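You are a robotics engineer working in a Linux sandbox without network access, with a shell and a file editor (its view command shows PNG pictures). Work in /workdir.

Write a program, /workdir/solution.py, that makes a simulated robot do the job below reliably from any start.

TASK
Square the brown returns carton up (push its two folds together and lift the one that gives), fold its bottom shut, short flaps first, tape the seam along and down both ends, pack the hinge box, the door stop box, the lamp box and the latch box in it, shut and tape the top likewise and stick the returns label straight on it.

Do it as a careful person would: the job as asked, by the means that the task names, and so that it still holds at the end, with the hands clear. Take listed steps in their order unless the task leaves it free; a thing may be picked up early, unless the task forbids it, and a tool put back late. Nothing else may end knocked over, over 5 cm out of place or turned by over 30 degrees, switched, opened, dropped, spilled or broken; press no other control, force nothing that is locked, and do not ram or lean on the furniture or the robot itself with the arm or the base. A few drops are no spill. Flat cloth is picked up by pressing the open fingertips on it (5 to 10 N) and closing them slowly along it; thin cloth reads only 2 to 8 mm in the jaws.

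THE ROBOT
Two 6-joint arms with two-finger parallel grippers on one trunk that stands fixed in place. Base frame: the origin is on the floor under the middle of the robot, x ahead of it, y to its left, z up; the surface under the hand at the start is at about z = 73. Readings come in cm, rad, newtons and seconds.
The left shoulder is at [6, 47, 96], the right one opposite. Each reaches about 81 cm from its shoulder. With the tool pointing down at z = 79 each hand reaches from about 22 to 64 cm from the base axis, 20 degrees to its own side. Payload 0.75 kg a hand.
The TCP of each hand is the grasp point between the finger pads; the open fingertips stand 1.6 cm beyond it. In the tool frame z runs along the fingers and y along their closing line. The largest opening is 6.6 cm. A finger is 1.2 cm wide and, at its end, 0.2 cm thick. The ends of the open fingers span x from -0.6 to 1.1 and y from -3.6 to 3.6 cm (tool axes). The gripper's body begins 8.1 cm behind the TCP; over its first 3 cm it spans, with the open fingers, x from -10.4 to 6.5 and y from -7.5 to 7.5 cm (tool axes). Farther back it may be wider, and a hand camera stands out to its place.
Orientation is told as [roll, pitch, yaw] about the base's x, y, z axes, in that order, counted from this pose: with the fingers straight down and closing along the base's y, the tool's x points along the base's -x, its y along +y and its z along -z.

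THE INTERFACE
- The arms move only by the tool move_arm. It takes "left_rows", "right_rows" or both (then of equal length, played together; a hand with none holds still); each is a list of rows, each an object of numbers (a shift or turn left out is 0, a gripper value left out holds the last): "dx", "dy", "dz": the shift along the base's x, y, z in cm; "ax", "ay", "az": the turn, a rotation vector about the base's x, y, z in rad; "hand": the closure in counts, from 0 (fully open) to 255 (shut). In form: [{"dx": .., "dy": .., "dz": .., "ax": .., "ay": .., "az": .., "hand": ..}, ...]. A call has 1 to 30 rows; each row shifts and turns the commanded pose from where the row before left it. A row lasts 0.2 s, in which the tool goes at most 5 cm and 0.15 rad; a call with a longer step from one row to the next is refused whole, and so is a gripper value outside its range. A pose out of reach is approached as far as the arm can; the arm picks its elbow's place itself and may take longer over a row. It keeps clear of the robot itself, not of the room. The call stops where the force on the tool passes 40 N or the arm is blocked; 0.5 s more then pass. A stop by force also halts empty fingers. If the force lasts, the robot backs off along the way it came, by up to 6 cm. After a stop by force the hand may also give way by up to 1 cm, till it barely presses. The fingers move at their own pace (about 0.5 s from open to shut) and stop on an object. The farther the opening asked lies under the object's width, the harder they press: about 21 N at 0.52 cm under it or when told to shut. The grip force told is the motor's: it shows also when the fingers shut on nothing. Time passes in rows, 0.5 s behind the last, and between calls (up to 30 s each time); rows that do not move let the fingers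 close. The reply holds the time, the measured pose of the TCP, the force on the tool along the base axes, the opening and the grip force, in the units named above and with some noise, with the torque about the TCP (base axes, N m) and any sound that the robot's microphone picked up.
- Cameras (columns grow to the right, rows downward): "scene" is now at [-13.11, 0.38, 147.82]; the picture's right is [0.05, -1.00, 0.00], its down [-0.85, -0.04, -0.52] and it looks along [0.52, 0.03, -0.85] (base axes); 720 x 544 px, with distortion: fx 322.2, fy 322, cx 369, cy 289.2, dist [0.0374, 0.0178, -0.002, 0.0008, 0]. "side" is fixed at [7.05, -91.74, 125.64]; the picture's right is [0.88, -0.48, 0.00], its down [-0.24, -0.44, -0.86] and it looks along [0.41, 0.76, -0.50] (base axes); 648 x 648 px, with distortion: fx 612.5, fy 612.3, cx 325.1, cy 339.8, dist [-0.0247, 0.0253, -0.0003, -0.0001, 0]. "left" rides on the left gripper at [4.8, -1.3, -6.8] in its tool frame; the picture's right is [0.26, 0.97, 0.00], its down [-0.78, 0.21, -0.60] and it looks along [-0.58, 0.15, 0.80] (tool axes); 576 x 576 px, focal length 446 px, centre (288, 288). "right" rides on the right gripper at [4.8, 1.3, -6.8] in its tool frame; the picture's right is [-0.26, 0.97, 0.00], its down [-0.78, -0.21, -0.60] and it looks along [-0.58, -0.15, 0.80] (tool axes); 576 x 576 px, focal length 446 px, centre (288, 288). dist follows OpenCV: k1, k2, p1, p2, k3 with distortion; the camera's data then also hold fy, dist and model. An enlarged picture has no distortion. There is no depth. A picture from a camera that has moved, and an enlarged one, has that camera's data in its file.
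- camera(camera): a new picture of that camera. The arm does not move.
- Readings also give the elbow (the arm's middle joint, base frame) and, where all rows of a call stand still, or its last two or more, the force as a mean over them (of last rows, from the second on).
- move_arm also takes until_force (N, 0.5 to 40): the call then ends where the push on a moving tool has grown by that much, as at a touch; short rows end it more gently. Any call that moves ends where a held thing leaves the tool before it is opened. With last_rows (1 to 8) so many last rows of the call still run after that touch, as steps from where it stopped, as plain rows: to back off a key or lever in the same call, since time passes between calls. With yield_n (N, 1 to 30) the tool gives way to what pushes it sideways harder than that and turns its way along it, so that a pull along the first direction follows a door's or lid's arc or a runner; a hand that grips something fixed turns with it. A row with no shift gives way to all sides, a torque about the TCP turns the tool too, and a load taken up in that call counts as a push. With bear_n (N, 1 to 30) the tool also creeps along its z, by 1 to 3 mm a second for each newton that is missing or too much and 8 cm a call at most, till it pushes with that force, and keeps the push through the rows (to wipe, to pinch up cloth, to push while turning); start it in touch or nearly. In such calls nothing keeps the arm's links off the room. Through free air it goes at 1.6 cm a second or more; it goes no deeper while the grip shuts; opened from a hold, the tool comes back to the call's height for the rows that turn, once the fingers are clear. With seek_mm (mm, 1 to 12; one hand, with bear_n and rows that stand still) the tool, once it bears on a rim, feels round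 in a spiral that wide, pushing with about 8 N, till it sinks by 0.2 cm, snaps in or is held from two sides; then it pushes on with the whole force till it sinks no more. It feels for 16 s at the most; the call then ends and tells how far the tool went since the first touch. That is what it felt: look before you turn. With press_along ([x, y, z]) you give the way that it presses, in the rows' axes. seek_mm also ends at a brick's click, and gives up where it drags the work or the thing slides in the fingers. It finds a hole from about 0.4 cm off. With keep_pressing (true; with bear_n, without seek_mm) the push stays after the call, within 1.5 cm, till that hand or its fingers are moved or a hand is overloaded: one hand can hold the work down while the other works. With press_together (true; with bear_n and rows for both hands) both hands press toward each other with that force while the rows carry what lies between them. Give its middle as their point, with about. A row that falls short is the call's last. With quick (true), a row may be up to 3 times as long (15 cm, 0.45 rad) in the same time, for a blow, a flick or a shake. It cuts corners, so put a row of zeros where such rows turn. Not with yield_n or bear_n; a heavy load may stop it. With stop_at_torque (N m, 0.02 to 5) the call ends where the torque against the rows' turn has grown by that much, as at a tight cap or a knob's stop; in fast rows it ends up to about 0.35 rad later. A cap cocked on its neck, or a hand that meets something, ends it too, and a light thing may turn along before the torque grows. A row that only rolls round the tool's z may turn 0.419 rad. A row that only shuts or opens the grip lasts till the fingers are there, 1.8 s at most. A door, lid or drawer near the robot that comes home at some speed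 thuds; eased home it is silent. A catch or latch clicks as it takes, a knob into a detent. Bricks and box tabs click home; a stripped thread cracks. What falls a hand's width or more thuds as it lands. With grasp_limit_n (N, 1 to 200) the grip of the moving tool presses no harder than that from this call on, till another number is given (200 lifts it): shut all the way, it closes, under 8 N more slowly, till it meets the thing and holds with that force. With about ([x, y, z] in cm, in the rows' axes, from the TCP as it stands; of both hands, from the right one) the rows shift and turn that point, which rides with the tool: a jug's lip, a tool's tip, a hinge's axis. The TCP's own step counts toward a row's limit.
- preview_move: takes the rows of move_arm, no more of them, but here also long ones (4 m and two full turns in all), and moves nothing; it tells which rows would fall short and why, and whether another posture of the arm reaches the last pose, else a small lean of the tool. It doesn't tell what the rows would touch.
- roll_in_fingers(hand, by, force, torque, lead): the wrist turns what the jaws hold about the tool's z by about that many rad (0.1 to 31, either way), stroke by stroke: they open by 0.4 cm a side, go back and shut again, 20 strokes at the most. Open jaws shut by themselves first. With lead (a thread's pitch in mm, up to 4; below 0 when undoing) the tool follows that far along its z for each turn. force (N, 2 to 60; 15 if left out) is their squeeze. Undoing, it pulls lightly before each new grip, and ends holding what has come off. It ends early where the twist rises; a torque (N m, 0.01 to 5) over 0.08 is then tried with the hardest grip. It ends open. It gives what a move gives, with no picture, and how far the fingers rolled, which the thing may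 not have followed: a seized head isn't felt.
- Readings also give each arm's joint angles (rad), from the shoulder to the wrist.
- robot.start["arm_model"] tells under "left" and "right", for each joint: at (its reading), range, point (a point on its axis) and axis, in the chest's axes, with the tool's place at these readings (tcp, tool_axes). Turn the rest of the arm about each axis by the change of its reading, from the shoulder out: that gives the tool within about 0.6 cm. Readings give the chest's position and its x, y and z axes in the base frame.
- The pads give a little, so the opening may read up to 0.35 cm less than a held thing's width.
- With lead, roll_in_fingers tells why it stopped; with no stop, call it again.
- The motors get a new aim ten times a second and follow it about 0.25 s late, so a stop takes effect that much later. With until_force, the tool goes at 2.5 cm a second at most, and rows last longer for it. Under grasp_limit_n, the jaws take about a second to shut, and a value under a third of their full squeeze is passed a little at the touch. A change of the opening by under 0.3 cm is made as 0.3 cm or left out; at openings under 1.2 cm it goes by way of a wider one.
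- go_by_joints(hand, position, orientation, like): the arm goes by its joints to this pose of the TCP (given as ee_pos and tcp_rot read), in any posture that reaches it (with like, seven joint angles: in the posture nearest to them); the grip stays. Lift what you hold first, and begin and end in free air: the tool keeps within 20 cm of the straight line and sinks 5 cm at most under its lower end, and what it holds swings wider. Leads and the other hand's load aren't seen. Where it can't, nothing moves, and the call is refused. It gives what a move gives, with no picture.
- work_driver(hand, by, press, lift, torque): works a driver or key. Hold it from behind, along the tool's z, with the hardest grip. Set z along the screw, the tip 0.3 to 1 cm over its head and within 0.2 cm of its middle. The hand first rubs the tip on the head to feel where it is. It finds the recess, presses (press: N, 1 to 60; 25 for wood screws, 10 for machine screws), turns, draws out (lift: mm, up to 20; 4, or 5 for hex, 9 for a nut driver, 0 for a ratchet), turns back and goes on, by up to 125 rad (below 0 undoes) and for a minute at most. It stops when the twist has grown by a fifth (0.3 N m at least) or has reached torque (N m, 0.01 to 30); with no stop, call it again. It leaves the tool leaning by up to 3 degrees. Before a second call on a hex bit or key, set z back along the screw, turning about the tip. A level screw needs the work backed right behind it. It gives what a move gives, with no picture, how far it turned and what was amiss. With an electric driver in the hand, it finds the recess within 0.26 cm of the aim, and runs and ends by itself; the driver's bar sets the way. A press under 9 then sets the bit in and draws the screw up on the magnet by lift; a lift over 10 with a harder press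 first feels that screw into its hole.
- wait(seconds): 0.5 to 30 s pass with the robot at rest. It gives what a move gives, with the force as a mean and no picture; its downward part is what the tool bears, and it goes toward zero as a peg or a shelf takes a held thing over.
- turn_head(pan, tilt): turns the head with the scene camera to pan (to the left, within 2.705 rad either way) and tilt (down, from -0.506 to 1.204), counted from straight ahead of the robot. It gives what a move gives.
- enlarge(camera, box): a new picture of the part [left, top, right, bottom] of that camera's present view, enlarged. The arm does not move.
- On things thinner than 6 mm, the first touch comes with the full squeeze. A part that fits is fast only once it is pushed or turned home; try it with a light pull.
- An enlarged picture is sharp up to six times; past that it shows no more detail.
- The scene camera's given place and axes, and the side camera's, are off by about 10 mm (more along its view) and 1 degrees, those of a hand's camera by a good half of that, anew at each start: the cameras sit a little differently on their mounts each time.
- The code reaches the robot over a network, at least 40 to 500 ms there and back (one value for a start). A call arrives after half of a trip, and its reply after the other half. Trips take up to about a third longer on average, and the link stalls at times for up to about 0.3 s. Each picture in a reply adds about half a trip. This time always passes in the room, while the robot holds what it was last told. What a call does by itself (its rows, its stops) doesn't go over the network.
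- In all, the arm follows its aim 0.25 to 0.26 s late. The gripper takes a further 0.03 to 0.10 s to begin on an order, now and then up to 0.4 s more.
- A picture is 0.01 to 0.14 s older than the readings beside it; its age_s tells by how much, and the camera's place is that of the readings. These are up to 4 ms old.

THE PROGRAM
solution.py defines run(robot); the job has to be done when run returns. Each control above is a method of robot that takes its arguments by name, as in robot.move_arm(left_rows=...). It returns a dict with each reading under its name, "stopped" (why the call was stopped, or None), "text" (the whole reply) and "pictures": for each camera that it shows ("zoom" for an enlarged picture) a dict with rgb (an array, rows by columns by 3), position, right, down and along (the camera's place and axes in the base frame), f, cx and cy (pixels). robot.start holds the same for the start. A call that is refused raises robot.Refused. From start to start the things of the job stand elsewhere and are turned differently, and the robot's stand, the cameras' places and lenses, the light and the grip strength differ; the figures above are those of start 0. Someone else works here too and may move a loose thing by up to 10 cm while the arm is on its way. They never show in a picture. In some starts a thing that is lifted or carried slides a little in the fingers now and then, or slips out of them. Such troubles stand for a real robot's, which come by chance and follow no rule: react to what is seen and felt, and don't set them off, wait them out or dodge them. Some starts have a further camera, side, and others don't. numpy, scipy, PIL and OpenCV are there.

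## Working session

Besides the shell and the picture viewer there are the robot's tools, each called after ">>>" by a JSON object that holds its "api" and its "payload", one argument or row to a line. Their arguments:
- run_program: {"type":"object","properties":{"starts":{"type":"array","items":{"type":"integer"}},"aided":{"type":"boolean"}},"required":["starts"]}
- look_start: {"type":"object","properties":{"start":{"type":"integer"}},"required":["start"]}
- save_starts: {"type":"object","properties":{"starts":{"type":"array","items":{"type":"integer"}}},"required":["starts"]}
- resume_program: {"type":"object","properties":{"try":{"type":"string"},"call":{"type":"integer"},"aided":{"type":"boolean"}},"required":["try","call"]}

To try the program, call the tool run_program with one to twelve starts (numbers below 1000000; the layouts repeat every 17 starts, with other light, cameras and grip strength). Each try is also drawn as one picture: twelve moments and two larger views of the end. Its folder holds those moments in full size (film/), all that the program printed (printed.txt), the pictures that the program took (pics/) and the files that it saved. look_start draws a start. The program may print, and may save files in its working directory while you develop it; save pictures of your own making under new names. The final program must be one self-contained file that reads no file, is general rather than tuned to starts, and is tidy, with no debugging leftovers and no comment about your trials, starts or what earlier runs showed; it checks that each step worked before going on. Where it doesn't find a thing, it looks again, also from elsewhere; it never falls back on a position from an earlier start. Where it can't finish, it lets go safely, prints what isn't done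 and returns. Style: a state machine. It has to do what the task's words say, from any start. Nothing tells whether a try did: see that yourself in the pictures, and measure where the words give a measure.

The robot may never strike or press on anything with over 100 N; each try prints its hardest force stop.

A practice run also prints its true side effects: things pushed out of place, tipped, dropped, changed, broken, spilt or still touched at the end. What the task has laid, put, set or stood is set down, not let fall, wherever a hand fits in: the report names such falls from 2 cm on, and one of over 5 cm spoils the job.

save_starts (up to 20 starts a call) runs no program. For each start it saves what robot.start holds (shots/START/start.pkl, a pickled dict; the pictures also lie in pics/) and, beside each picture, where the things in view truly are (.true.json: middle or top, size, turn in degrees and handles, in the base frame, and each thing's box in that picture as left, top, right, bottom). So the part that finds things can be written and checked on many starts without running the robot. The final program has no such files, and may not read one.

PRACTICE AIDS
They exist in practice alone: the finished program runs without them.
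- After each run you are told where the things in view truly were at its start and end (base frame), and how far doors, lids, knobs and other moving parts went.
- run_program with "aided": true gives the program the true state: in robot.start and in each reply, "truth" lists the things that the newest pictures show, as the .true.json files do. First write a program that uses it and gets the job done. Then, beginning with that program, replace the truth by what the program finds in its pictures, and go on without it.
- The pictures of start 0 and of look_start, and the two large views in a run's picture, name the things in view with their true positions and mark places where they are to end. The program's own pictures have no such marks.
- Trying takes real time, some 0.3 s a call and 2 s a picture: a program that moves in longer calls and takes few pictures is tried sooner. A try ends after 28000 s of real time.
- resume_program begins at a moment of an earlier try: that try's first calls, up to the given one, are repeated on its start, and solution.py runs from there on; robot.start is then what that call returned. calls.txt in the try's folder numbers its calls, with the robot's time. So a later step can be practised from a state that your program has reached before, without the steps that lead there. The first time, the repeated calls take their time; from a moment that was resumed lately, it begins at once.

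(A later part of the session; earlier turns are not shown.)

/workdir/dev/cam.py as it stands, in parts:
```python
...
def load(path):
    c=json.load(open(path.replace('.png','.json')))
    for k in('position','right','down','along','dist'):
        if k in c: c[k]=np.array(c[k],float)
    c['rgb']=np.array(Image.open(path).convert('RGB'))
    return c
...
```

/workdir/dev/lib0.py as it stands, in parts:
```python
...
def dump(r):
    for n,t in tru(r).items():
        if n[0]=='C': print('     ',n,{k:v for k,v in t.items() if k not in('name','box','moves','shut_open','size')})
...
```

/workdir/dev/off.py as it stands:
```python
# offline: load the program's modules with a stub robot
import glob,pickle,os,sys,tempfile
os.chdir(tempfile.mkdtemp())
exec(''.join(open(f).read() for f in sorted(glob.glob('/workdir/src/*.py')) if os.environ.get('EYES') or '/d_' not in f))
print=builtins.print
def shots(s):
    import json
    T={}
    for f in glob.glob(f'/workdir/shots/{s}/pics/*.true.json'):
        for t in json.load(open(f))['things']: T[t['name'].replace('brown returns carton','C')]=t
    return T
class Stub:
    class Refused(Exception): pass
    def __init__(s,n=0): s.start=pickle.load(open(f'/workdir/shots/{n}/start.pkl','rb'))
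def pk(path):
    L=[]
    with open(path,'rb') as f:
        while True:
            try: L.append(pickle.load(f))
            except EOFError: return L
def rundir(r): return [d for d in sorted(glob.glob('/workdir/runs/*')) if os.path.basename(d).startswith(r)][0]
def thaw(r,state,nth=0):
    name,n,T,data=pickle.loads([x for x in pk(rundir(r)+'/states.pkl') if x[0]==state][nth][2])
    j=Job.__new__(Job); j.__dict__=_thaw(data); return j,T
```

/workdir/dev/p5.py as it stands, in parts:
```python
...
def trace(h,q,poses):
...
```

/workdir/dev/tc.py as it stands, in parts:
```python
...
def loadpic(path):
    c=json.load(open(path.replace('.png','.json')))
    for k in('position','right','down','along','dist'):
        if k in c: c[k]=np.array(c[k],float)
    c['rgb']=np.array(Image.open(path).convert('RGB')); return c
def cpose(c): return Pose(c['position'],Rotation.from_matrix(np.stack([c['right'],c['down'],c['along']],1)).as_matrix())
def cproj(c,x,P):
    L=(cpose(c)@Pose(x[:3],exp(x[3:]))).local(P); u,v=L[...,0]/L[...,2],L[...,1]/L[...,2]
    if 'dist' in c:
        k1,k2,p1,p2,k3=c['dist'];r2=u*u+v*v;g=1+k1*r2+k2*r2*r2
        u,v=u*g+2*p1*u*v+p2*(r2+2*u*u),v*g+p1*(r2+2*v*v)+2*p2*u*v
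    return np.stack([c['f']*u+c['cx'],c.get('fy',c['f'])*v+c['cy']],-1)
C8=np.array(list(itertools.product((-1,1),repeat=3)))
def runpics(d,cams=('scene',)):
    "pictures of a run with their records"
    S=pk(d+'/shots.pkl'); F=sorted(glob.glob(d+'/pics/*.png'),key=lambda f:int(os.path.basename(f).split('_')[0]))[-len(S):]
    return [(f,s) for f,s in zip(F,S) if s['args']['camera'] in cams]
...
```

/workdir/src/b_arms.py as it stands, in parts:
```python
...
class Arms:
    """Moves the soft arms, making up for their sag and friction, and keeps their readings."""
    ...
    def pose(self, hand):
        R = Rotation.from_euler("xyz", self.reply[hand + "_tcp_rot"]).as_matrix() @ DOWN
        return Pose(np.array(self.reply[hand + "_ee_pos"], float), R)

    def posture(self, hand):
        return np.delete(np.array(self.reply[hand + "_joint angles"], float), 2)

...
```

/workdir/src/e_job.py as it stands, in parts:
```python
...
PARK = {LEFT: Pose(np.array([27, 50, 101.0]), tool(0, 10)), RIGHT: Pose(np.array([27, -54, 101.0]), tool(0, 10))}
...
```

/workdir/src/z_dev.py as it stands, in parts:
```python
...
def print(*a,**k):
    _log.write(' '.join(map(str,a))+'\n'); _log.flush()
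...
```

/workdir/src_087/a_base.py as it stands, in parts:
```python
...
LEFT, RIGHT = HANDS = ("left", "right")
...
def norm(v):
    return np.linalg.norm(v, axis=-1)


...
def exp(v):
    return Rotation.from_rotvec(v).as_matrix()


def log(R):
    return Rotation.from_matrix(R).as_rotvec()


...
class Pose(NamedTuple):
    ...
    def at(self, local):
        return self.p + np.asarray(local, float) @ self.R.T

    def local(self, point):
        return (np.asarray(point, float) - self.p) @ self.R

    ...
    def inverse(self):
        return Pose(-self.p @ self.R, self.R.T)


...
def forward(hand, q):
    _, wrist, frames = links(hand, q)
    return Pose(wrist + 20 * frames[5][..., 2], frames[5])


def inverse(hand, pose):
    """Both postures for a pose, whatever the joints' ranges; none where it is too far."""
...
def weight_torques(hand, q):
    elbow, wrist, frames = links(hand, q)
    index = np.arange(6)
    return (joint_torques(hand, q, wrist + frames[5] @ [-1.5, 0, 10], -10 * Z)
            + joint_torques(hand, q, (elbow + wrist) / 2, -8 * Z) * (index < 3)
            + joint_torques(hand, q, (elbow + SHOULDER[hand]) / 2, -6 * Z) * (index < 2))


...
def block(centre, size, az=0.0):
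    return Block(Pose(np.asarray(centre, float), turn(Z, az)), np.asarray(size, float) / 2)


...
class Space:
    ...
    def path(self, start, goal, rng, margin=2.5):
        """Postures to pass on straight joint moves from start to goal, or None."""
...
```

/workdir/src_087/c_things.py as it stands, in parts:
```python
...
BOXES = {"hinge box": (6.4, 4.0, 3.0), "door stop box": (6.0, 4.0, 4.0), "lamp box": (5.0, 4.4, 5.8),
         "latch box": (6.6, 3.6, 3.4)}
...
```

>>> {"api": "run_program", "payload": {
  "starts": [9,4,14,5],
  "aided": true
}}

```text
start 9: the program ran to its end; ended at 217 s after 203 calls; force stops 0; side effects: none; picture: runs/095_start9/film.png
truly, at the start (base frame, cm): hinge box middle [29.1, 18.1, 74.9], turned -69.0 degrees; brown returns carton inside top [38.6, -12.7, 81.8], turned -91.0 degrees; door stop box middle [32.9, 8.6, 75.4], turned -69.0 degrees; lamp box middle [36.4, 20.9, 76.3], turned -69.0 degrees; latch box middle [40.3, 11.5, 75.1], turned -69.0 degrees; returns label middle [52.4, 22.3, 80.5], turned -114.0 degrees; spares tray middle [34.7, 14.7, 73.6], turned -69.0 degrees; label feeder middle [54.7, 21.2, 76.7], turned -114.0 degrees; brown returns carton left bottom flap middle [34.2, -9.1, 73.9], turned to 0.0 degrees (shut 90.0, open 0.0); brown returns carton front bottom flap middle [33.7, -12.6, 73.2], turned to 0.0 degrees (shut 90.0, open 0.0); brown returns carton left wall middle [43.2, -9.3, 73.9], turned to 2.0 degrees (shut 90.0, open 0.0); brown returns carton back bottom flap middle [33.3, -29.6, 74.2], turned to 0.0 degrees (shut 90.0, open 0.0); brown returns carton right bottom flap middle [33.6, -33.1, 73.5], turned to -0.0 degrees (shut 90.0, open 0.0); brown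 returns carton back wall middle [42.7, -29.8, 74.2], turned to 178.0 degrees (shut 90.0, open 0.0); brown returns carton left top flap middle [52.2, -9.5, 73.9], turned to 0.0 degrees (shut 90.0, open 0.0); brown returns carton front top flap middle [52.5, -13.0, 73.2], turned to 0.0 degrees (shut 90.0, open 0.0)
truly, at the end (base frame, cm): brown returns carton middle [43.1, -12.8, 73.2], turned -91.0 degrees; hinge box middle [29.1, 18.1, 74.9], turned -69.0 degrees; brown returns carton inside top [38.6, -12.7, 81.8], turned -91.0 degrees; door stop box middle [32.9, 8.6, 75.4], turned -69.0 degrees; lamp box middle [36.4, 20.9, 76.3], turned -69.0 degrees; latch box middle [40.3, 11.5, 75.1], turned -69.0 degrees; returns label middle [52.4, 22.3, 80.5], turned -114.0 degrees; blue tape gun middle [42.1, -50.7, 75.9], turned 13.0 degrees; brown returns carton right bottom flap middle [33.6, -33.1, 73.5], turned to -0.0 degrees (shut 90.0, open 0.0); brown returns carton back bottom flap middle [33.3, -29.6, 74.2], turned to 0.0 degrees (shut 90.0, open 0.0); brown returns carton right wall middle [42.6, -33.3, 73.5], turned to 2.0 degrees (shut 90.0, open 0.0); brown returns carton back wall middle [42.7, -29.8, 74.2], turned to 178.0 degrees (shut 90.0, open 0.0); brown returns carton back top flap middle [52.1, -30.0, 74.2], turned to 0.0 degrees (shut 90.0, open 0.0)
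truly, parts that move: brown returns carton left bottom flap turns from 90 (shut) to 0 (open) degrees: 0 at the start, 0 to 0 on the way, 0 at the end; brown returns carton front bottom flap turns from 90 (shut) to 0 (open) degrees: 0 at the start, 0 to 0 on the way, 0 at the end; brown returns carton left wall turns from 90 (shut) to 0 (open) degrees: 2 at the start, 2 to 2 on the way, 2 at the end; brown returns carton back bottom flap turns from 90 (shut) to 0 (open) degrees: 0 at the start, 0 to 0 on the way, 0 at the end; brown returns carton right bottom flap turns from 90 (shut) to 0 (open) degrees: -0 at the start, -0 to -0 on the way, -0 at the end; brown returns carton back wall turns from 90 (shut) to 0 (open) degrees: 178 at the start, 178 to 178 on the way, 178 at the end; brown returns carton left top flap turns from 90 (shut) to 0 (open) degrees: 0 at the start, 0 to 0 on the way, 0 at the end; brown returns carton front top flap turns from 90 (shut) to 0 (open) degrees: 0 at the start, 0 to 0 on the way, 0 at the end

start 4: the program ran to its end; ended at 223 s after 202 calls; force stops 0; side effects: none; picture: runs/095_start4/film.png
truly, at the start (base frame, cm): brown returns carton middle [46.1, -14.3, 73.2], turned -106.0 degrees; hinge box middle [29.7, 10.4, 74.9], turned 8.0 degrees; brown returns carton inside top [41.8, -13.1, 81.8], turned -106.0 degrees; door stop box middle [39.8, 11.8, 75.4], turned 8.0 degrees; lamp box middle [28.6, 18.1, 76.3], turned 8.0 degrees; latch box middle [38.7, 19.7, 75.1], turned 8.0 degrees; returns label middle [52.4, 7.9, 80.5], turned -78.0 degrees; spares tray middle [34.3, 15.1, 73.6], turned 8.0 degrees; brown returns carton back bottom flap middle [32.5, -28.1, 74.2], turned to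 0.0 degrees (shut 90.0, open 0.0); brown returns carton back wall middle [41.5, -30.6, 74.2], turned to 178.0 degrees (shut 90.0, open 0.0); brown returns carton front bottom flap middle [37.1, -11.7, 73.2], turned to 0.0 degrees (shut 90.0, open 0.0); brown returns carton left bottom flap middle [38.4, -8.5, 73.9], turned to 0.0 degrees (shut 90.0, open 0.0); brown returns carton right bottom flap middle [31.9, -31.6, 73.5], turned to -0.0 degrees (shut 90.0, open 0.0); brown returns carton left wall middle [47.1, -10.9, 73.9], turned to 2.0 degrees (shut 90.0, open 0.0); brown returns carton right wall middle [40.6, -34.0, 73.5], turned to 2.0 degrees (shut 90.0, open 0.0); label feeder middle [55.0, 8.4, 76.7], turned -78.0 degrees
truly, at the end (base frame, cm): brown returns carton middle [46.1, -14.3, 73.2], turned -106.0 degrees; hinge box middle [29.7, 10.4, 74.9], turned 8.0 degrees; brown returns carton inside top [41.8, -13.1, 81.8], turned -106.0 degrees; door stop box middle [39.8, 11.8, 75.4], turned 8.0 degrees; lamp box middle [28.6, 18.1, 76.3], turned 8.0 degrees; latch box middle [38.7, 19.7, 75.1], turned 8.0 degrees; returns label middle [52.4, 7.9, 80.5], turned -78.0 degrees; blue tape gun middle [44.8, -60.4, 75.9], turned 0.0 degrees; brown returns carton right bottom flap middle [31.9, -31.6, 73.5], turned to -0.0 degrees (shut 90.0, open 0.0); brown returns carton right wall middle [40.6, -34.0, 73.5], turned to 2.0 degrees (shut 90.0, open 0.0); brown returns carton back bottom flap middle [32.5, -28.1, 74.2], turned to 0.0 degrees (shut 90.0, open 0.0); brown returns carton back wall middle [41.5, -30.6, 74.2], turned to 178.0 degrees (shut 90.0, open 0.0); brown returns carton right top flap middle [49.2, -36.5, 73.5], turned to -0.0 degrees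 (shut 90.0, open 0.0); brown returns carton back top flap middle [50.6, -33.2, 74.2], turned to 0.0 degrees (shut 90.0, open 0.0)
truly, parts that move: brown returns carton back bottom flap turns from 90 (shut) to 0 (open) degrees: 0 at the start, 0 to 0 on the way, 0 at the end; brown returns carton back wall turns from 90 (shut) to 0 (open) degrees: 178 at the start, 178 to 178 on the way, 178 at the end; brown returns carton front bottom flap turns from 90 (shut) to 0 (open) degrees: 0 at the start, 0 to 0 on the way, 0 at the end; brown returns carton left bottom flap turns from 90 (shut) to 0 (open) degrees: 0 at the start, 0 to 0 on the way, 0 at the end; brown returns carton right bottom flap turns from 90 (shut) to 0 (open) degrees: -0 at the start, -0 to -0 on the way, -0 at the end; brown returns carton left wall turns from 90 (shut) to 0 (open) degrees: 2 at the start, 2 to 2 on the way, 2 at the end; brown returns carton right wall turns from 90 (shut) to 0 (open) degrees: 2 at the start, 2 to 2 on the way, 2 at the end; brown returns carton back top flap turns from 90 (shut) to 0 (open) degrees: 0 at the start, 0 to 0 on the way, 0 at the end

start 14: the program ran to its end; ended at 172 s after 202 calls; force stops 0; side effects: none; picture: runs/095_start14/film.png
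truly, at the start (base frame, cm): brown returns carton middle [42.0, -11.8, 73.2], turned -90.0 degrees; hinge box middle [32.9, 24.1, 74.9], turned -95.0 degrees; brown returns carton inside top [37.5, -11.8, 81.8], turned -90.0 degrees; door stop box middle [31.9, 13.9, 75.4], turned -95.0 degrees; lamp box middle [40.7, 23.3, 76.3], turned -95.0 degrees; latch box middle [39.9, 13.1, 75.1], turned -95.0 degrees; returns label middle [51.9, 15.7, 80.5], turned -90.0 degrees; brown returns carton left bottom flap middle [33.0, -8.3, 73.9], turned to 0.0 degrees (shut 90.0, open 0.0); brown returns carton front bottom flap middle [32.6, -11.8, 73.2], turned to 0.0 degrees (shut 90.0, open 0.0); brown returns carton left wall middle [42.0, -8.3, 73.9], turned to 2.0 degrees (shut 90.0, open 0.0); brown returns carton back bottom flap middle [32.6, -28.8, 74.2], turned to 0.0 degrees (shut 90.0, open 0.0); brown returns carton back wall middle [42.0, -28.8, 74.2], turned to 178.0 degrees (shut 90.0, open 0.0); brown returns carton left top flap middle [51.0, -8.3, 73.9], turned to 0.0 degrees (shut 90.0, open 0.0); brown returns carton front top flap middle [51.4, -11.8, 73.2], turned to 0.0 degrees (shut 90.0, open 0.0); brown returns carton right bottom flap middle [33.0, -32.3, 73.5], turned to -0.0 degrees (shut 90.0, open 0.0); spares tray middle [36.4, 18.5, 73.6], turned -95.0 degrees
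truly, at the end (base frame, cm): brown returns carton middle [42.0, -11.8, 73.2], turned -90.0 degrees; hinge box middle [32.9, 24.1, 74.9], turned -95.0 degrees; brown returns carton inside top [37.5, -11.8, 81.8], turned -90.0 degrees; door stop box middle [31.9, 13.9, 75.4], turned -95.0 degrees; lamp box middle [40.7, 23.3, 76.3], turned -95.0 degrees; latch box middle [39.9, 13.1, 75.1], turned -95.0 degrees; returns label middle [51.9, 15.7, 80.5], turned -90.0 degrees; blue tape gun middle [43.5, -55.8, 75.9], turned 10.0 degrees; brown returns carton right bottom flap middle [33.0, -32.3, 73.5], turned to -0.0 degrees (shut 90.0, open 0.0); brown returns carton back bottom flap middle [32.6, -28.8, 74.2], turned to 0.0 degrees (shut 90.0, open 0.0); brown returns carton right wall middle [42.0, -32.3, 73.5], turned to 2.0 degrees (shut 90.0, open 0.0); brown returns carton back wall middle [42.0, -28.8, 74.2], turned to 178.0 degrees (shut 90.0, open 0.0); brown returns carton right top flap middle [51.0, -32.3, 73.5], turned to -0.0 degrees (shut 90.0, open 0.0); spares tray middle [36.4, 18.5, 73.6], turned -95.0 degrees; brown returns carton back top flap middle [51.4, -28.8, 74.2], turned to 0.0 degrees (shut 90.0, open 0.0)
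truly, parts that move: brown returns carton left bottom flap turns from 90 (shut) to 0 (open) degrees: 0 at the start, 0 to 0 on the way, 0 at the end; brown returns carton front bottom flap turns from 90 (shut) to 0 (open) degrees: 0 at the start, 0 to 0 on the way, 0 at the end; brown returns carton left wall turns from 90 (shut) to 0 (open) degrees: 2 at the start, 2 to 2 on the way, 2 at the end; brown returns carton back bottom flap turns from 90 (shut) to 0 (open) degrees: 0 at the start, 0 to 0 on the way, 0 at the end; brown returns carton back wall turns from 90 (shut) to 0 (open) degrees: 178 at the start, 178 to 178 on the way, 178 at the end; brown returns carton left top flap turns from 90 (shut) to 0 (open) degrees: 0 at the start, 0 to 0 on the way, 0 at the end; brown returns carton front top flap turns from 90 (shut) to 0 (open) degrees: 0 at the start, 0 to 0 on the way, 0 at the end; brown returns carton right bottom flap turns from 90 (shut) to 0 (open) degrees: -0 at the start, -0 to -0 on the way, -0 at the end

start 5: the program ran to its end; ended at 219 s after 203 calls; force stops 0; side effects: none; picture: runs/095_start5/film.png
truly, at the start (base frame, cm): brown returns carton middle [46.9, -21.0, 73.2], turned -90.0 degrees; hinge box middle [36.1, 9.9, 74.9], turned 12.0 degrees; brown returns carton inside top [42.4, -21.0, 81.8], turned -90.0 degrees; door stop box middle [46.1, 12.0, 75.4], turned 12.0 degrees; lamp box middle [34.5, 17.5, 76.3], turned 12.0 degrees; latch box middle [44.5, 19.8, 75.1], turned 12.0 degrees; returns label middle [59.0, 9.5, 80.5], turned -65.0 degrees; brown returns carton left bottom flap middle [37.9, -17.6, 73.9], turned to 0.0 degrees (shut 90.0, open 0.0); brown returns carton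 front bottom flap middle [37.5, -21.1, 73.2], turned to 0.0 degrees (shut 90.0, open 0.0); brown returns carton left wall middle [46.9, -17.5, 73.9], turned to 2.0 degrees (shut 90.0, open 0.0); spares tray middle [40.4, 14.9, 73.6], turned 12.0 degrees; brown returns carton left top flap middle [55.9, -17.5, 73.9], turned to 0.0 degrees (shut 90.0, open 0.0); brown returns carton front top flap middle [56.3, -21.0, 73.2], turned to 0.0 degrees (shut 90.0, open 0.0); brown returns carton back bottom flap middle [37.6, -38.1, 74.2], turned to 0.0 degrees (shut 90.0, open 0.0); brown returns carton back wall middle [47.0, -38.0, 74.2], turned to 178.0 degrees (shut 90.0, open 0.0); label feeder middle [61.4, 10.6, 76.7], turned -65.0 degrees
truly, at the end (base frame, cm): brown returns carton middle [46.9, -21.0, 73.2], turned -90.0 degrees; hinge box middle [36.1, 9.9, 74.9], turned 12.0 degrees; brown returns carton inside top [42.4, -21.0, 81.8], turned -90.0 degrees; door stop box middle [46.1, 12.0, 75.4], turned 12.0 degrees; lamp box middle [34.5, 17.5, 76.3], turned 12.0 degrees; latch box middle [44.5, 19.8, 75.1], turned 12.0 degrees; returns label middle [59.0, 9.5, 80.5], turned -65.0 degrees; brown returns carton right bottom flap middle [38.0, -41.6, 73.5], turned to -0.0 degrees (shut 90.0, open 0.0); brown returns carton back bottom flap middle [37.6, -38.1, 74.2], turned to 0.0 degrees (shut 90.0, open 0.0); blue tape gun middle [48.0, -57.4, 75.9], turned 1.0 degrees; brown returns carton back wall middle [47.0, -38.0, 74.2], turned to 178.0 degrees (shut 90.0, open 0.0); brown returns carton back top flap middle [56.4, -38.0, 74.2], turned to 0.0 degrees (shut 90.0, open 0.0); brown returns carton front bottom flap middle [37.5, -21.1, 73.2], turned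 to 0.0 degrees (shut 90.0, open 0.0)
truly, parts that move: brown returns carton left bottom flap turns from 90 (shut) to 0 (open) degrees: 0 at the start, 0 to 0 on the way, 0 at the end; brown returns carton front bottom flap turns from 90 (shut) to 0 (open) degrees: 0 at the start, 0 to 0 on the way, 0 at the end; brown returns carton left wall turns from 90 (shut) to 0 (open) degrees: 2 at the start, 2 to 2 on the way, 2 at the end; brown returns carton left top flap turns from 90 (shut) to 0 (open) degrees: 0 at the start, 0 to 0 on the way, 0 at the end; brown returns carton front top flap turns from 90 (shut) to 0 (open) degrees: 0 at the start, 0 to 0 on the way, 0 at the end; brown returns carton back bottom flap turns from 90 (shut) to 0 (open) degrees: 0 at the start, 0 to 0 on the way, 0 at the end; brown returns carton back wall turns from 90 (shut) to 0 (open) degrees: 178 at the start, 178 to 178 on the way, 178 at the end; brown returns carton back top flap turns from 90 (shut) to 0 (open) degrees: 0 at the start, 0 to 0 on the way, 0 at the end
```

```bash
cd /workdir && cat > dev/k1.py <<'E'
# true hand-camera poses by matching the bench's grain
import sys; A=sys.argv[1:]; __name__='x'
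exec(open('/workdir/dev/tc.py').read())
sys.path.insert(0,'/workdir'); from mont import mont
import time
PX=0.08; O=np.array([20,-70.]); NX,NY=int(65/PX),int(140/PX)
G=np.stack([*(np.mgrid[:NX,:NY]*PX+O[:,None,None]),np.full((NX,NY),73.)],-1).astype(np.float32)
def ortho(c,x):
    P=cpose(c)@Pose(x[:3],exp(x[3:])); L=P.local(G); uv=(L[...,:2]/np.maximum(L[...,2:],1e-3)*c['f']+[c['cx'],c['cy']]).astype(np.float32)
    H,W=c['rgb'].shape[:2]; ok=(L[...,2]>1)&(uv[...,0]>0)&(uv[...,0]<W-1)&(uv[...,1]>0)&(uv[...,1]<H-1)
    g=np.log(c['rgb'].astype(np.float32).mean(-1)+8); hp=cv2.remap(g,uv[...,0],uv[...,1],cv2.INTER_LINEAR,borderMode=cv2.BORDER_REPLICATE)
    hp=cv2.GaussianBlur(hp,(0,0),1)-cv2.GaussianBlur(hp,(0,0),8)
    return np.clip(128+700*hp,0,255).astype(np.uint8),ok,uv
def scene_true(S):
    c=loadpic(f'/workdir/shots/{S}/pics/000_scene.png'); T=json.load(open(f'/workdir/shots/{S}/pics/000_scene.true.json'))['things']
    return c,T
sift=cv2.SIFT_create(contrastThreshold=0.03)
def feats(im,ok):
    k,d=sift.detectAndCompute(im,cv2.erode(ok.astype(np.uint8),np.ones((9,9)))); return np.array([p.pt for p in k]),d
def world(pt): return np.c_[pt[:,::-1]*PX+O,np.full(len(pt),73.)]
if A:
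  for r in A:
    d=rundir(r); R=runpics(d,('scene','left','right')); M=np.full((NX,NY),128,np.uint8); OK=np.zeros((NX,NY),bool); scenec=None
    for f,s in R:
        if s['state']=='bench' and s['call']=='enlarge':
            c=loadpic(f); im,ok,_=ortho(c,np.zeros(6)); M[ok]=im[ok]; OK|=ok; scenec=c
    mp,md=feats(M,OK); out=[]
    for f,s in R:
        h=s['args']['camera']
        if h=='scene': continue
        t0=time.time(); c=loadpic(f); im,ok,uv=ortho(c,np.zeros(6)); p,de=feats(im,ok)
        mask=(np.linalg.norm(p[:,None]-mp[None],axis=-1)<9/PX).astype(np.uint8)
        m=[a[0] for a in cv2.BFMatcher().knnMatch(de,md,2,mask) if len(a)==2 and a[0].distance<.8*a[1].distance]
        a=np.array([p[k.queryIdx] for k in m]); b=np.array([mp[k.trainIdx] for k in m])
        if len(m)<8: print('few',f); continue
        U=cproj(c,np.zeros(6),world(a)); W=world(b)
        Hm,inl=cv2.findHomography(a,b,cv2.RANSAC,2.0); inl=inl.ravel()>0
        rr=least_squares(lambda x:(cproj(c,x,W[inl])-U[inl]).ravel(),np.zeros(6),loss='soft_l1')
        out.append(dict(hand=h,state=s['state'],n=s['n'],cam={k:v for k,v in c.items() if k!='rgb'},U=U[inl],W=W[inl],x=rr.x,reply=s['reply']))
        print(h[0],s['state'][:4],len(m),inl.sum(),'rms %.1f'%np.sqrt(np.mean(rr.fun**2)),'dp',(cpose(c).R@rr.x[:3]).round(1),'dR',np.degrees(cpose(c).R@rr.x[3:]).round(1),'%.1fs'%(time.time()-t0))
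    pickle.dump((out,{k:v for k,v in scenec.items() if k!='rgb'}),open(d+'/match.pkl','wb'))
    cv2.imwrite('/workdir/v/a.png',np.vstack([M,im]))
E
python3 dev/k1.py 095_start9; python3 dev/k1.py 095_start4 095_start14 095_start5 > /tmp/k1.txt; awk '{print $4}' /tmp/k1.txt | tr '\n' ' '
```

```text
l pose 703 335 rms 0.7 dp [-1.2 -1.2 -0.1] dR [-0.4 -3.3  3.1] 1.8s
l pose 1029 477 rms 0.4 dp [-1.2 -2.   1.1] dR [-3.6 -1.   1.5] 1.3s
l pose 477 199 rms 0.8 dp [-1.  -1.4 -0.1] dR [-1.8 -3.2  2.5] 1.3s
l back 498 205 rms 0.8 dp [-1.  -1.4 -0.2] dR [-2.  -3.2  2.5] 1.2s
l back 470 181 rms 0.8 dp [-1.  -1.4 -0.2] dR [-1.9 -3.2  2.6] 1.1s
l pose 719 527 rms 0.7 dp [-1.3 -0.9 -0.1] dR [-0.6 -3.3  2.5] 0.9s
l pose 919 386 rms 0.6 dp [-1.2 -1.4 -0.1] dR [-1.2 -3.1  3. ] 1.1s
l pose 585 234 rms 0.8 dp [-1.5 -1.8  0.1] dR [-2.7  0.5 -0.9] 1.2s
l pose 572 138 rms 0.7 dp [-1.4 -1.2  0.1] dR [-2.3 -3.1  1.7] 1.5s
l pose 638 340 rms 0.9 dp [-0.7 -0.9  0.5] dR [-0.2 -1.9  3.8] 0.7s
l back 650 332 rms 0.9 dp [-0.6 -0.9  0.5] dR [-0.1 -1.7  3.9] 0.7s
l back 654 331 rms 0.9 dp [-0.6 -0.9  0.5] dR [-0.2 -1.8  3.9] 0.7s
l pose 1096 409 rms 0.5 dp [-1.4 -1.9  0.1] dR [-2.6 -2.3  2.4] 1.8s
l pose 433 358 rms 1.0 dp [-0.4 -0.4  0.9] dR [-1.2 -2.9  2.9] 0.5s
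l pose 548 410 rms 0.8 dp [-1.2 -0.1  0.7] dR [ 0.6 -1.   3.6] 0.6s
l pose 618 382 rms 0.5 dp [-0.7 -1.6  0.1] dR [-2.1 -2.7  2.8] 0.9s
l pose 1256 677 rms 0.5 dp [-1.  -2.3  0.8] dR [-3.4 -1.9  2. ] 2.0s
l back 1269 688 rms 0.5 dp [-1.  -2.2  0.8] dR [-3.4 -1.9  2. ] 1.6s
l back 1265 663 rms 0.5 dp [-1.  -2.3  0.8] dR [-3.4 -1.8  2. ] 1.7s
l pose 1028 620 rms 0.5 dp [-0.6 -1.7  1. ] dR [-3.  -2.5  1.7] 0.9s
l pose 1313 816 rms 0.5 dp [-1.3 -1.9  1.1] dR [-3.8 -1.3  0.7] 1.1s
l pose 769 282 rms 0.6 dp [-1.2 -1.2  0.2] dR [-0.9 -2.9  3.3] 1.5s
r pose 751 364 rms 0.7 dp [ 1.  -2.5  2.1] dR [-0.2  2.9  0.9] 2.3s
r pose 310 78 rms 1.0 dp [ 0.5 -1.9  1.9] dR [-1.1  1.6 -1.3] 1.0s
r pose 628 248 rms 0.5 dp [ 1.  -3.2  2. ] dR [-0.4  0.8 -2.1] 2.3s
r back 647 275 rms 0.5 dp [ 1.  -3.3  2. ] dR [-0.3  0.8 -2. ] 1.8s
r back 631 258 rms 0.5 dp [ 1.  -3.2  2.1] dR [-0.4  0.7 -2. ] 2.2s
r pose 232 78 rms 1.1 dp [ 2.1 -1.8  2.5] dR [ 2.4 -1.  -1. ] 1.1s
r pose 426 181 rms 0.5 dp [-0.3 -2.6  1.8] dR [-1.1  2.2 -1.1] 1.3s
r pose 681 235 rms 0.7 dp [ 0.  -0.9  2.1] dR [-0.3  2.   1.1] 1.5s
r pose 359 81 rms 1.0 dp [-0.3 -1.3  1.4] dR [-0.3  1.7 -0.2] 1.6s
r pose 829 413 rms 0.8 dp [ 0.9 -2.5  2.1] dR [-0.8  2.9  1. ] 2.0s
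r back 814 404 rms 0.8 dp [ 0.9 -2.4  2.1] dR [-0.8  2.9  0.9] 1.5s
r back 853 425 rms 0.8 dp [ 0.8 -2.5  2. ] dR [-0.7  2.8  1. ] 1.9s
r pose 403 184 rms 0.8 dp [ 2.1 -2.   1.2] dR [0.2 2.7 0.9] 1.1s
r pose 488 121 rms 0.6 dp [-0.1 -1.1  1.9] dR [0.4 1.8 0.4] 1.7s
r pose 443 175 rms 0.9 dp [ 0.2 -1.7  1.5] dR [ 0.1  1.6 -0.3] 1.5s
r pose 519 161 rms 0.6 dp [ 0.2 -2.2  1.9] dR [-1.6  0.8 -2. ] 1.3s
r pose 398 156 rms 0.7 dp [ 0.4 -1.8  2.3] dR [1.5 1.3 0.1] 1.3s
r back 425 148 rms 0.9 dp [ 0.5 -1.8  2.4] dR [1.5 1.5 0.2] 1.4s
r back 412 157 rms 0.7 dp [ 0.4 -1.8  2.3] dR [1.5 1.3 0.1] 1.4s
r pose 256 84 rms 0.6 dp [ 2.3 -1.4  1.5] dR [1.3 2.3 1. ] 0.9s
r pose 324 45 rms 0.5 dp [ 0.6 -1.2  2.7] dR [1.1 2.  0.8] 2.3s
r pose 495 125 rms 0.5 dp [ 0.7 -1.6  1.4] dR [-0.8  0.5 -1.7] 1.2sbash: 13300 Killed                     python3 dev/k1.py 095_start4 095_start14 095_start5 > /tmp/k1.txt
```

```bash
cd /workdir && sed -i 's/mask=(np.linalg.norm(p\[:,None\]-mp\[None\],axis=-1)<9\/PX).astype(np.uint8)/from scipy.spatial.distance import cdist; mask=np.vstack([(cdist(p[i:i+300],mp)<9\/PX).astype(np.uint8) for i in range(0,len(p),300)])/' dev/k1.py && (python3 dev/k1.py 095_start4 >/tmp/k4.txt & python3 dev/k1.py 095_start14 > /tmp/k14.txt; python3 dev/k1.py 095_start5 > /tmp/k5.txt; wait); for s in 4 14 5; do awk '{print $4}' /tmp/k$s.txt | tr '\n' ' '; echo; done
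cat > dev/k2.py <<'E'
# fit the arms' error model to the matches
import sys; A=sys.argv[1:]; __name__='x'
exec(open('/workdir/dev/tc.py').read())
np.set_printoptions(precision=2)
def scene_true(S):
    c=loadpic(f'/workdir/shots/{S}/pics/000_scene.png'); T=json.load(open(f'/workdir/shots/{S}/pics/000_scene.true.json'))['things']
    rows=[(block(t['centre'],t['size'],t['yaw']),np.array(t['box'])) for t in T if t['name'] in list(BOXES)+['returns label','spares tray','label feeder'] and 'box' in t]
    def res(x): return np.concatenate([np.r_[(uv:=cproj(c,x,b.pose.at(C8*b.half))).min(0),uv.max(0)]-box for b,box in rows])
    return least_squares(lambda x:np.r_[res(x),x[:3]/1,x[3:]/.02],np.zeros(6),loss='soft_l1').x
class R_: pass
def load(r):
    out,sc=pickle.load(open(rundir(r)+'/match.pkl','rb')); D=[]
    for o in out:
        if o['state'].startswith('back'): continue
        rb=R_(); rb.start=o['reply']; a=Arms(rb); h=o['hand']; q=a.posture(h); k=np.linspace(0,len(o['U'])-1,30).astype(int)
        D.append(dict(h=h,q=q,read=a.pose(h),cam=o['cam'],U=o['U'][k],S=cpose(sc).local(o['W'][k]),G=weight_torques(h,q),mount=a.pose(h).inverse()@cpose(o['cam'])))
    return D,cpose(sc)
def P6(x): return Pose(x[:3],exp(x[3:6]))
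def residuals(D,sc,xs,arm,flex):
    S=sc@P6(xs); out=[]
    for d in D:
        x=arm[d['h']]; ray=d['S']@S.R.T; W=S.p+ray*((73-S.p[2])/ray[:,2])[:,None]
        hand=d['read']@forward(d['h'],d['q']).inverse()@forward(d['h'],d['q']+x[:6]+flex*d['G']/1000)
        if len(x)>12: hand=Pose(hand.p+x[12:15],hand.R)
        L=(hand@d['mount']@P6(x[6:12])).local(W); c=d['cam']
        out.append((L[:,:2]/L[:,2:]*c['f']+[c['cx'],c['cy']]-d['U']).ravel()); d['hand']=hand
    return np.concatenate(out)
if A:
  for r in A:
    D,sc=load(r)
    for name,useflex in(('offsets',0),('+flex',1)):
        def f(x): return np.r_[residuals(D,sc,x[:6],{LEFT:x[6:18],RIGHT:x[18:30]},x[30:36]*useflex)/4,x[:3]/1,x[3:6]/.017,*[np.r_[y[:6]/.05,y[6:9]/.5,y[9:]/.01] for y in(x[6:18],x[18:30])],x[30:]/50]
        rr=least_squares(f,np.zeros(36),loss='soft_l1',x_scale='jac'); x=rr.x
        print(r,name,'rms px %.2f'%np.sqrt(np.mean((rr.fun[:-36]*4)**2)),'scene',x[:3],np.degrees(x[3:6]))
        for y in(x[6:18],x[18:30]): print('    q',np.degrees(y[:6]),'mount',y[6:9],np.degrees(y[9:]))
        if useflex:
            print('    flex mrad/Nm',x[30:]); t=scene_true(r.split('start')[1]); print('    scene by truth',t[:3],np.degrees(t[3:]))
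            for h in HANDS:
                E=np.array([d['hand'].at(1.6*Z)-d['read'].at(1.6*Z) for d in D if d['h']==h]); print('    tip err',h,E.mean(0),E.std(0))
E
python3 dev/k2.py 095_start9 095_start4 095_start14 095_start5
```

```text
405 389 253 247 245 701 423 321 285 299 301 287 463 332 382 167 630 633 625 620 667 305 436 93 143 128 144 68 107 220 98 375 421 379 160 218 187 158 146 150 167 118 223 307 
272 375 330 324 337 567 306 321 181 271 299 299 376 349 344 284 705 704 724 691 783 302 333 100 189 190 184 50 185 249 125 405 377 375 142 228 147 224 143 137 134 93 160 316 
345 525 186 176 169 572 393 231 293 229 228 219 263 260 347 203 381 358 333 500 584 218 469 154 299 306 331 100 185 391 239 422 399 390 169 239 248 173 212 190 208 137 165 243 
095_start9 offsets rms px 0.73 scene [-1.42 -0.23  1.68] [-0.54  0.53  1.63]
    q [ 1.25  0.24 -0.19 -0.93 -2.97  2.32] mount [-0.05 -0.32 -0.12] [0.24 0.13 0.01]
    q [-1.55 -0.27  0.2   2.03  1.43 -0.42] mount [ 0.09 -0.01 -1.16] [0.24 0.19 0.1 ]
095_start9 +flex rms px 0.70 scene [-1.44 -0.21  1.65] [-0.54  0.56  1.64]
    q [ 1.29 -0.01 -0.01 -0.95 -2.98  2.33] mount [-0.05 -0.33 -0.09] [0.23 0.14 0.02]
    q [-1.55 -0.43  0.33  2.04  1.43 -0.4 ] mount [ 0.1  -0.01 -1.18] [0.21 0.17 0.09]
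    flex mrad/Nm [ 0.    0.39 -0.38 -0.03 -1.25 11.49]
    scene by truth [-0.45  0.38  0.18] [-0.   -0.2   1.05]
    tip err left [ 0.14 -1.15  0.13] [0.61 0.53 0.25]
    tip err right [ 0.16 -0.96  0.05] [0.31 0.42 0.25]
095_start4 offsets rms px 0.95 scene [-0.57  0.57  1.45] [ 1.   -1.6   0.29]
    q [-0.72  0.01 -0.49  1.28  1.23  1.29] mount [-0.13 -0.17  0.48] [0.43 0.21 0.09]
    q [-1.6  -0.42  0.28  4.9  -1.02 -0.87] mount [-0.15  0.07  0.56] [0.48 0.49 0.25]
095_start4 +flex rms px 0.93 scene [-0.49  0.58  1.49] [ 0.96 -1.63  0.32]
    q [-0.64 -0.2  -0.57  1.26  1.22  1.31] mount [-0.11 -0.2   0.55] [0.42 0.17 0.06]
    q [-1.58 -0.64  0.24  4.93 -1.03 -0.84] mount [-0.13  0.05  0.61] [0.49 0.47 0.25]
    flex mrad/Nm [ 0.    0.16  0.86  3.53  1.22 -2.57]
    scene by truth [-0.76 -0.47  0.38] [ 0.22 -1.24  0.16]
    tip err left [-0.03  0.22  0.23] [0.22 0.23 0.11]
    tip err right [-0.04 -0.13  0.07] [0.54 0.72 0.8 ]
095_start14 offsets rms px 0.59 scene [1.16 0.02 1.19] [ 0.06  1.21 -0.31]
    q [-0.01 -0.   -0.16  1.62 -2.04 -2.79] mount [-0.17  0.1   1.07] [0.56 0.53 0.49]
    q [-0.91  0.01  0.01  0.9   0.68  0.26] mount [ 0.22  0.16 -0.55] [ 0.15  0.01 -0.01]
095_start14 +flex rms px 0.58 scene [1.2  0.   1.22] [ 0.04  1.19 -0.3 ]
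    q [ 0.   -0.06 -0.22  1.62 -2.04 -2.8 ] mount [-0.16  0.09  1.09] [0.57 0.51 0.47]
    q [-0.91 -0.08 -0.02  0.91  0.67  0.25] mount [ 0.22  0.14 -0.52] [ 0.16  0.01 -0.  ]
    flex mrad/Nm [0.   0.02 0.39 1.02 1.39 2.07]
    scene by truth [ 0.69 -0.03  0.43] [-0.21  1.37 -0.27]
    tip err left [ 0.17 -0.72  0.17] [0.37 0.42 0.25]
    tip err right [ 0.2  -0.54 -0.  ] [0.15 0.19 0.11]
095_start5 offsets rms px 0.83 scene [-0.37  0.11 -0.87] [ 0.09 -0.89 -0.41]
    q [ 0.85  0.5   0.03 -5.21  3.46  6.01] mount [ 0.06 -0.31 -0.5 ] [-0.19  0.18 -0.03]
    q [ 0.6   0.01 -0.07  0.88 -0.38 -0.28] mount [ 0.46  0.04 -0.9 ] [-0.17 -0.32 -0.33]
095_start5 +flex rms px 0.80 scene [-0.39  0.12 -0.88] [ 0.09 -0.87 -0.4 ]
    q [ 0.89  0.31  0.05 -5.21  3.45  6.03] mount [ 0.06 -0.32 -0.48] [-0.2   0.19 -0.02]
    q [ 0.6  -0.05 -0.14  0.9  -0.37 -0.29] mount [ 0.47  0.04 -0.94] [-0.21 -0.36 -0.34]
    flex mrad/Nm [-0.    0.33  0.22 -0.85 -2.02 10.08]
    scene by truth [ 0.01  0.25 -1.6 ] [ 0.74 -0.67 -0.19]
    tip err left [-0.21  1.18 -0.29] [0.63 0.89 0.58]
    tip err right [-0.44  0.55 -0.05] [0.15 0.18 0.14]
```

```bash
cd /workdir
cat > dev/k3.py <<'E'
import sys; sys.argv=sys.argv[:1]
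exec(open('/workdir/dev/k2.py').read())
runs=['095_start9','095_start4','095_start14','095_start5']
N={}
for r in runs:
    out,_=pickle.load(open(rundir(r)+'/match.pkl','rb')); N[r]=[len(o['U']) for o in out if o['state'].startswith('pose')]
nmin=np.min(list(N.values()),0); print(nmin)
D,sc=load(runs[0]); print('fk vs read',np.max([norm(forward(d['h'],d['q']).p-d['read'].p) for d in D]))
def f(x): return residuals(D,sc,x[:6],{LEFT:x[6:18],RIGHT:x[18:30]},0)
f0=f(np.zeros(30)); J=np.array([(f(1e-5*e)-f0)/1e-5 for e in np.eye(30)]).T.reshape(len(D),-1,30)/4
H=np.einsum('dni,dnj->dij',J,J); prior=np.diag(1/np.r_[[1]*3,[.017]*3,([.05]*6+[.5]*3+[.01]*3)*2]**2)
T=[]
for d in D:
    k=6 if d['h']==LEFT else 18; j=np.zeros((3,30))
    for i in range(6): j[:,k+i]=(forward(d['h'],d['q']+1e-5*np.eye(6)[i]).at(5*Z)-forward(d['h'],d['q']).at(5*Z))/1e-5
    T.append(j)
T=np.concatenate(T)
def err(S): return np.sqrt(np.trace(T@np.linalg.inv(prior+H[S].sum(0))@T.T)/len(D))
ok=[i for i in range(len(D)) if nmin[i]>=130]; S=list(ok); print(len(S),err(S))
while len(S)>12:
    c=[i for i in S if sum(D[j]['h']==D[i]['h'] for j in S)>6]
    i=min(c,key=lambda i:err([j for j in S if j!=i])); S.remove(i); print(len(S),round(err(S),3),end='; ')
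print(S)
for h in HANDS:
    Q=[D[i]['q'] for i in S if D[i]['h']==h]; p=inverse(h,PARK[h])[0]
    o=min(itertools.permutations(range(6)),key=lambda o:sum(abs(a-b).max() for a,b in zip([p]+[Q[i] for i in o],[Q[i] for i in o]+[p])))
    for i in o: print(h,Q[i].round(1).tolist(),forward(h,Q[i].round(1)).p.round())
E
python3 dev/k3.py
```

```text
[272 375 186 527 306 231 138 229 263 260 344 167 381 500 584 218 333  78 143  50 107 220  81 375 142 121 147 158 143  84  45 125]
fk vs read 0.11913891307112565
24 0.09880104142709749
23 0.099; 22 0.1; 21 0.101; 20 0.102; 19 0.103; 18 0.104; 17 0.106; 16 0.108; 15 0.111; 14 0.115; 13 0.121; 12 0.128; [2, 5, 7, 8, 10, 11, 21, 23, 24, 26, 27, 28]
left [0.9, 0.5, 1.3, -0.1, 1.2, -0.6] [40.  8. 93.]
left [1.3, 0.4, 1.9, -1.4, 0.8, -0.8] [33.  4. 90.]
left [0.8, 0.8, 0.8, 0.0, 1.5, 0.9] [45.  6. 92.]
left [1.0, 0.2, 1.7, -0.0, 1.2, 0.9] [28. 12. 95.]
left [0.4, -0.1, 2.1, 0.8, 0.8, 1.4] [38. 22. 99.]
left [0.8, -0.2, 2.4, 2.3, -0.6, 0.7] [35. 29. 93.]
right [1.0, 0.5, 1.0, -0.1, 1.5, -1.0] [ 36.  -4. 102.]
right [0.7, 0.6, 1.0, 0.1, 1.2, -2.4] [50. -8. 98.]
right [1.4, 0.1, 2.2, -0.9, 1.5, -1.0] [ 26. -26.  95.]
right [0.9, 0.7, 0.7, 0.2, 1.7, 1.1] [ 37.  -2. 101.]
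right [1.2, -0.2, 2.6, 1.3, -0.4, 1.2] [ 25. -18.  92.]
right [0.5, -0.1, 2.3, 0.9, 0.7, 0.5] [ 32. -21.  93.]
```

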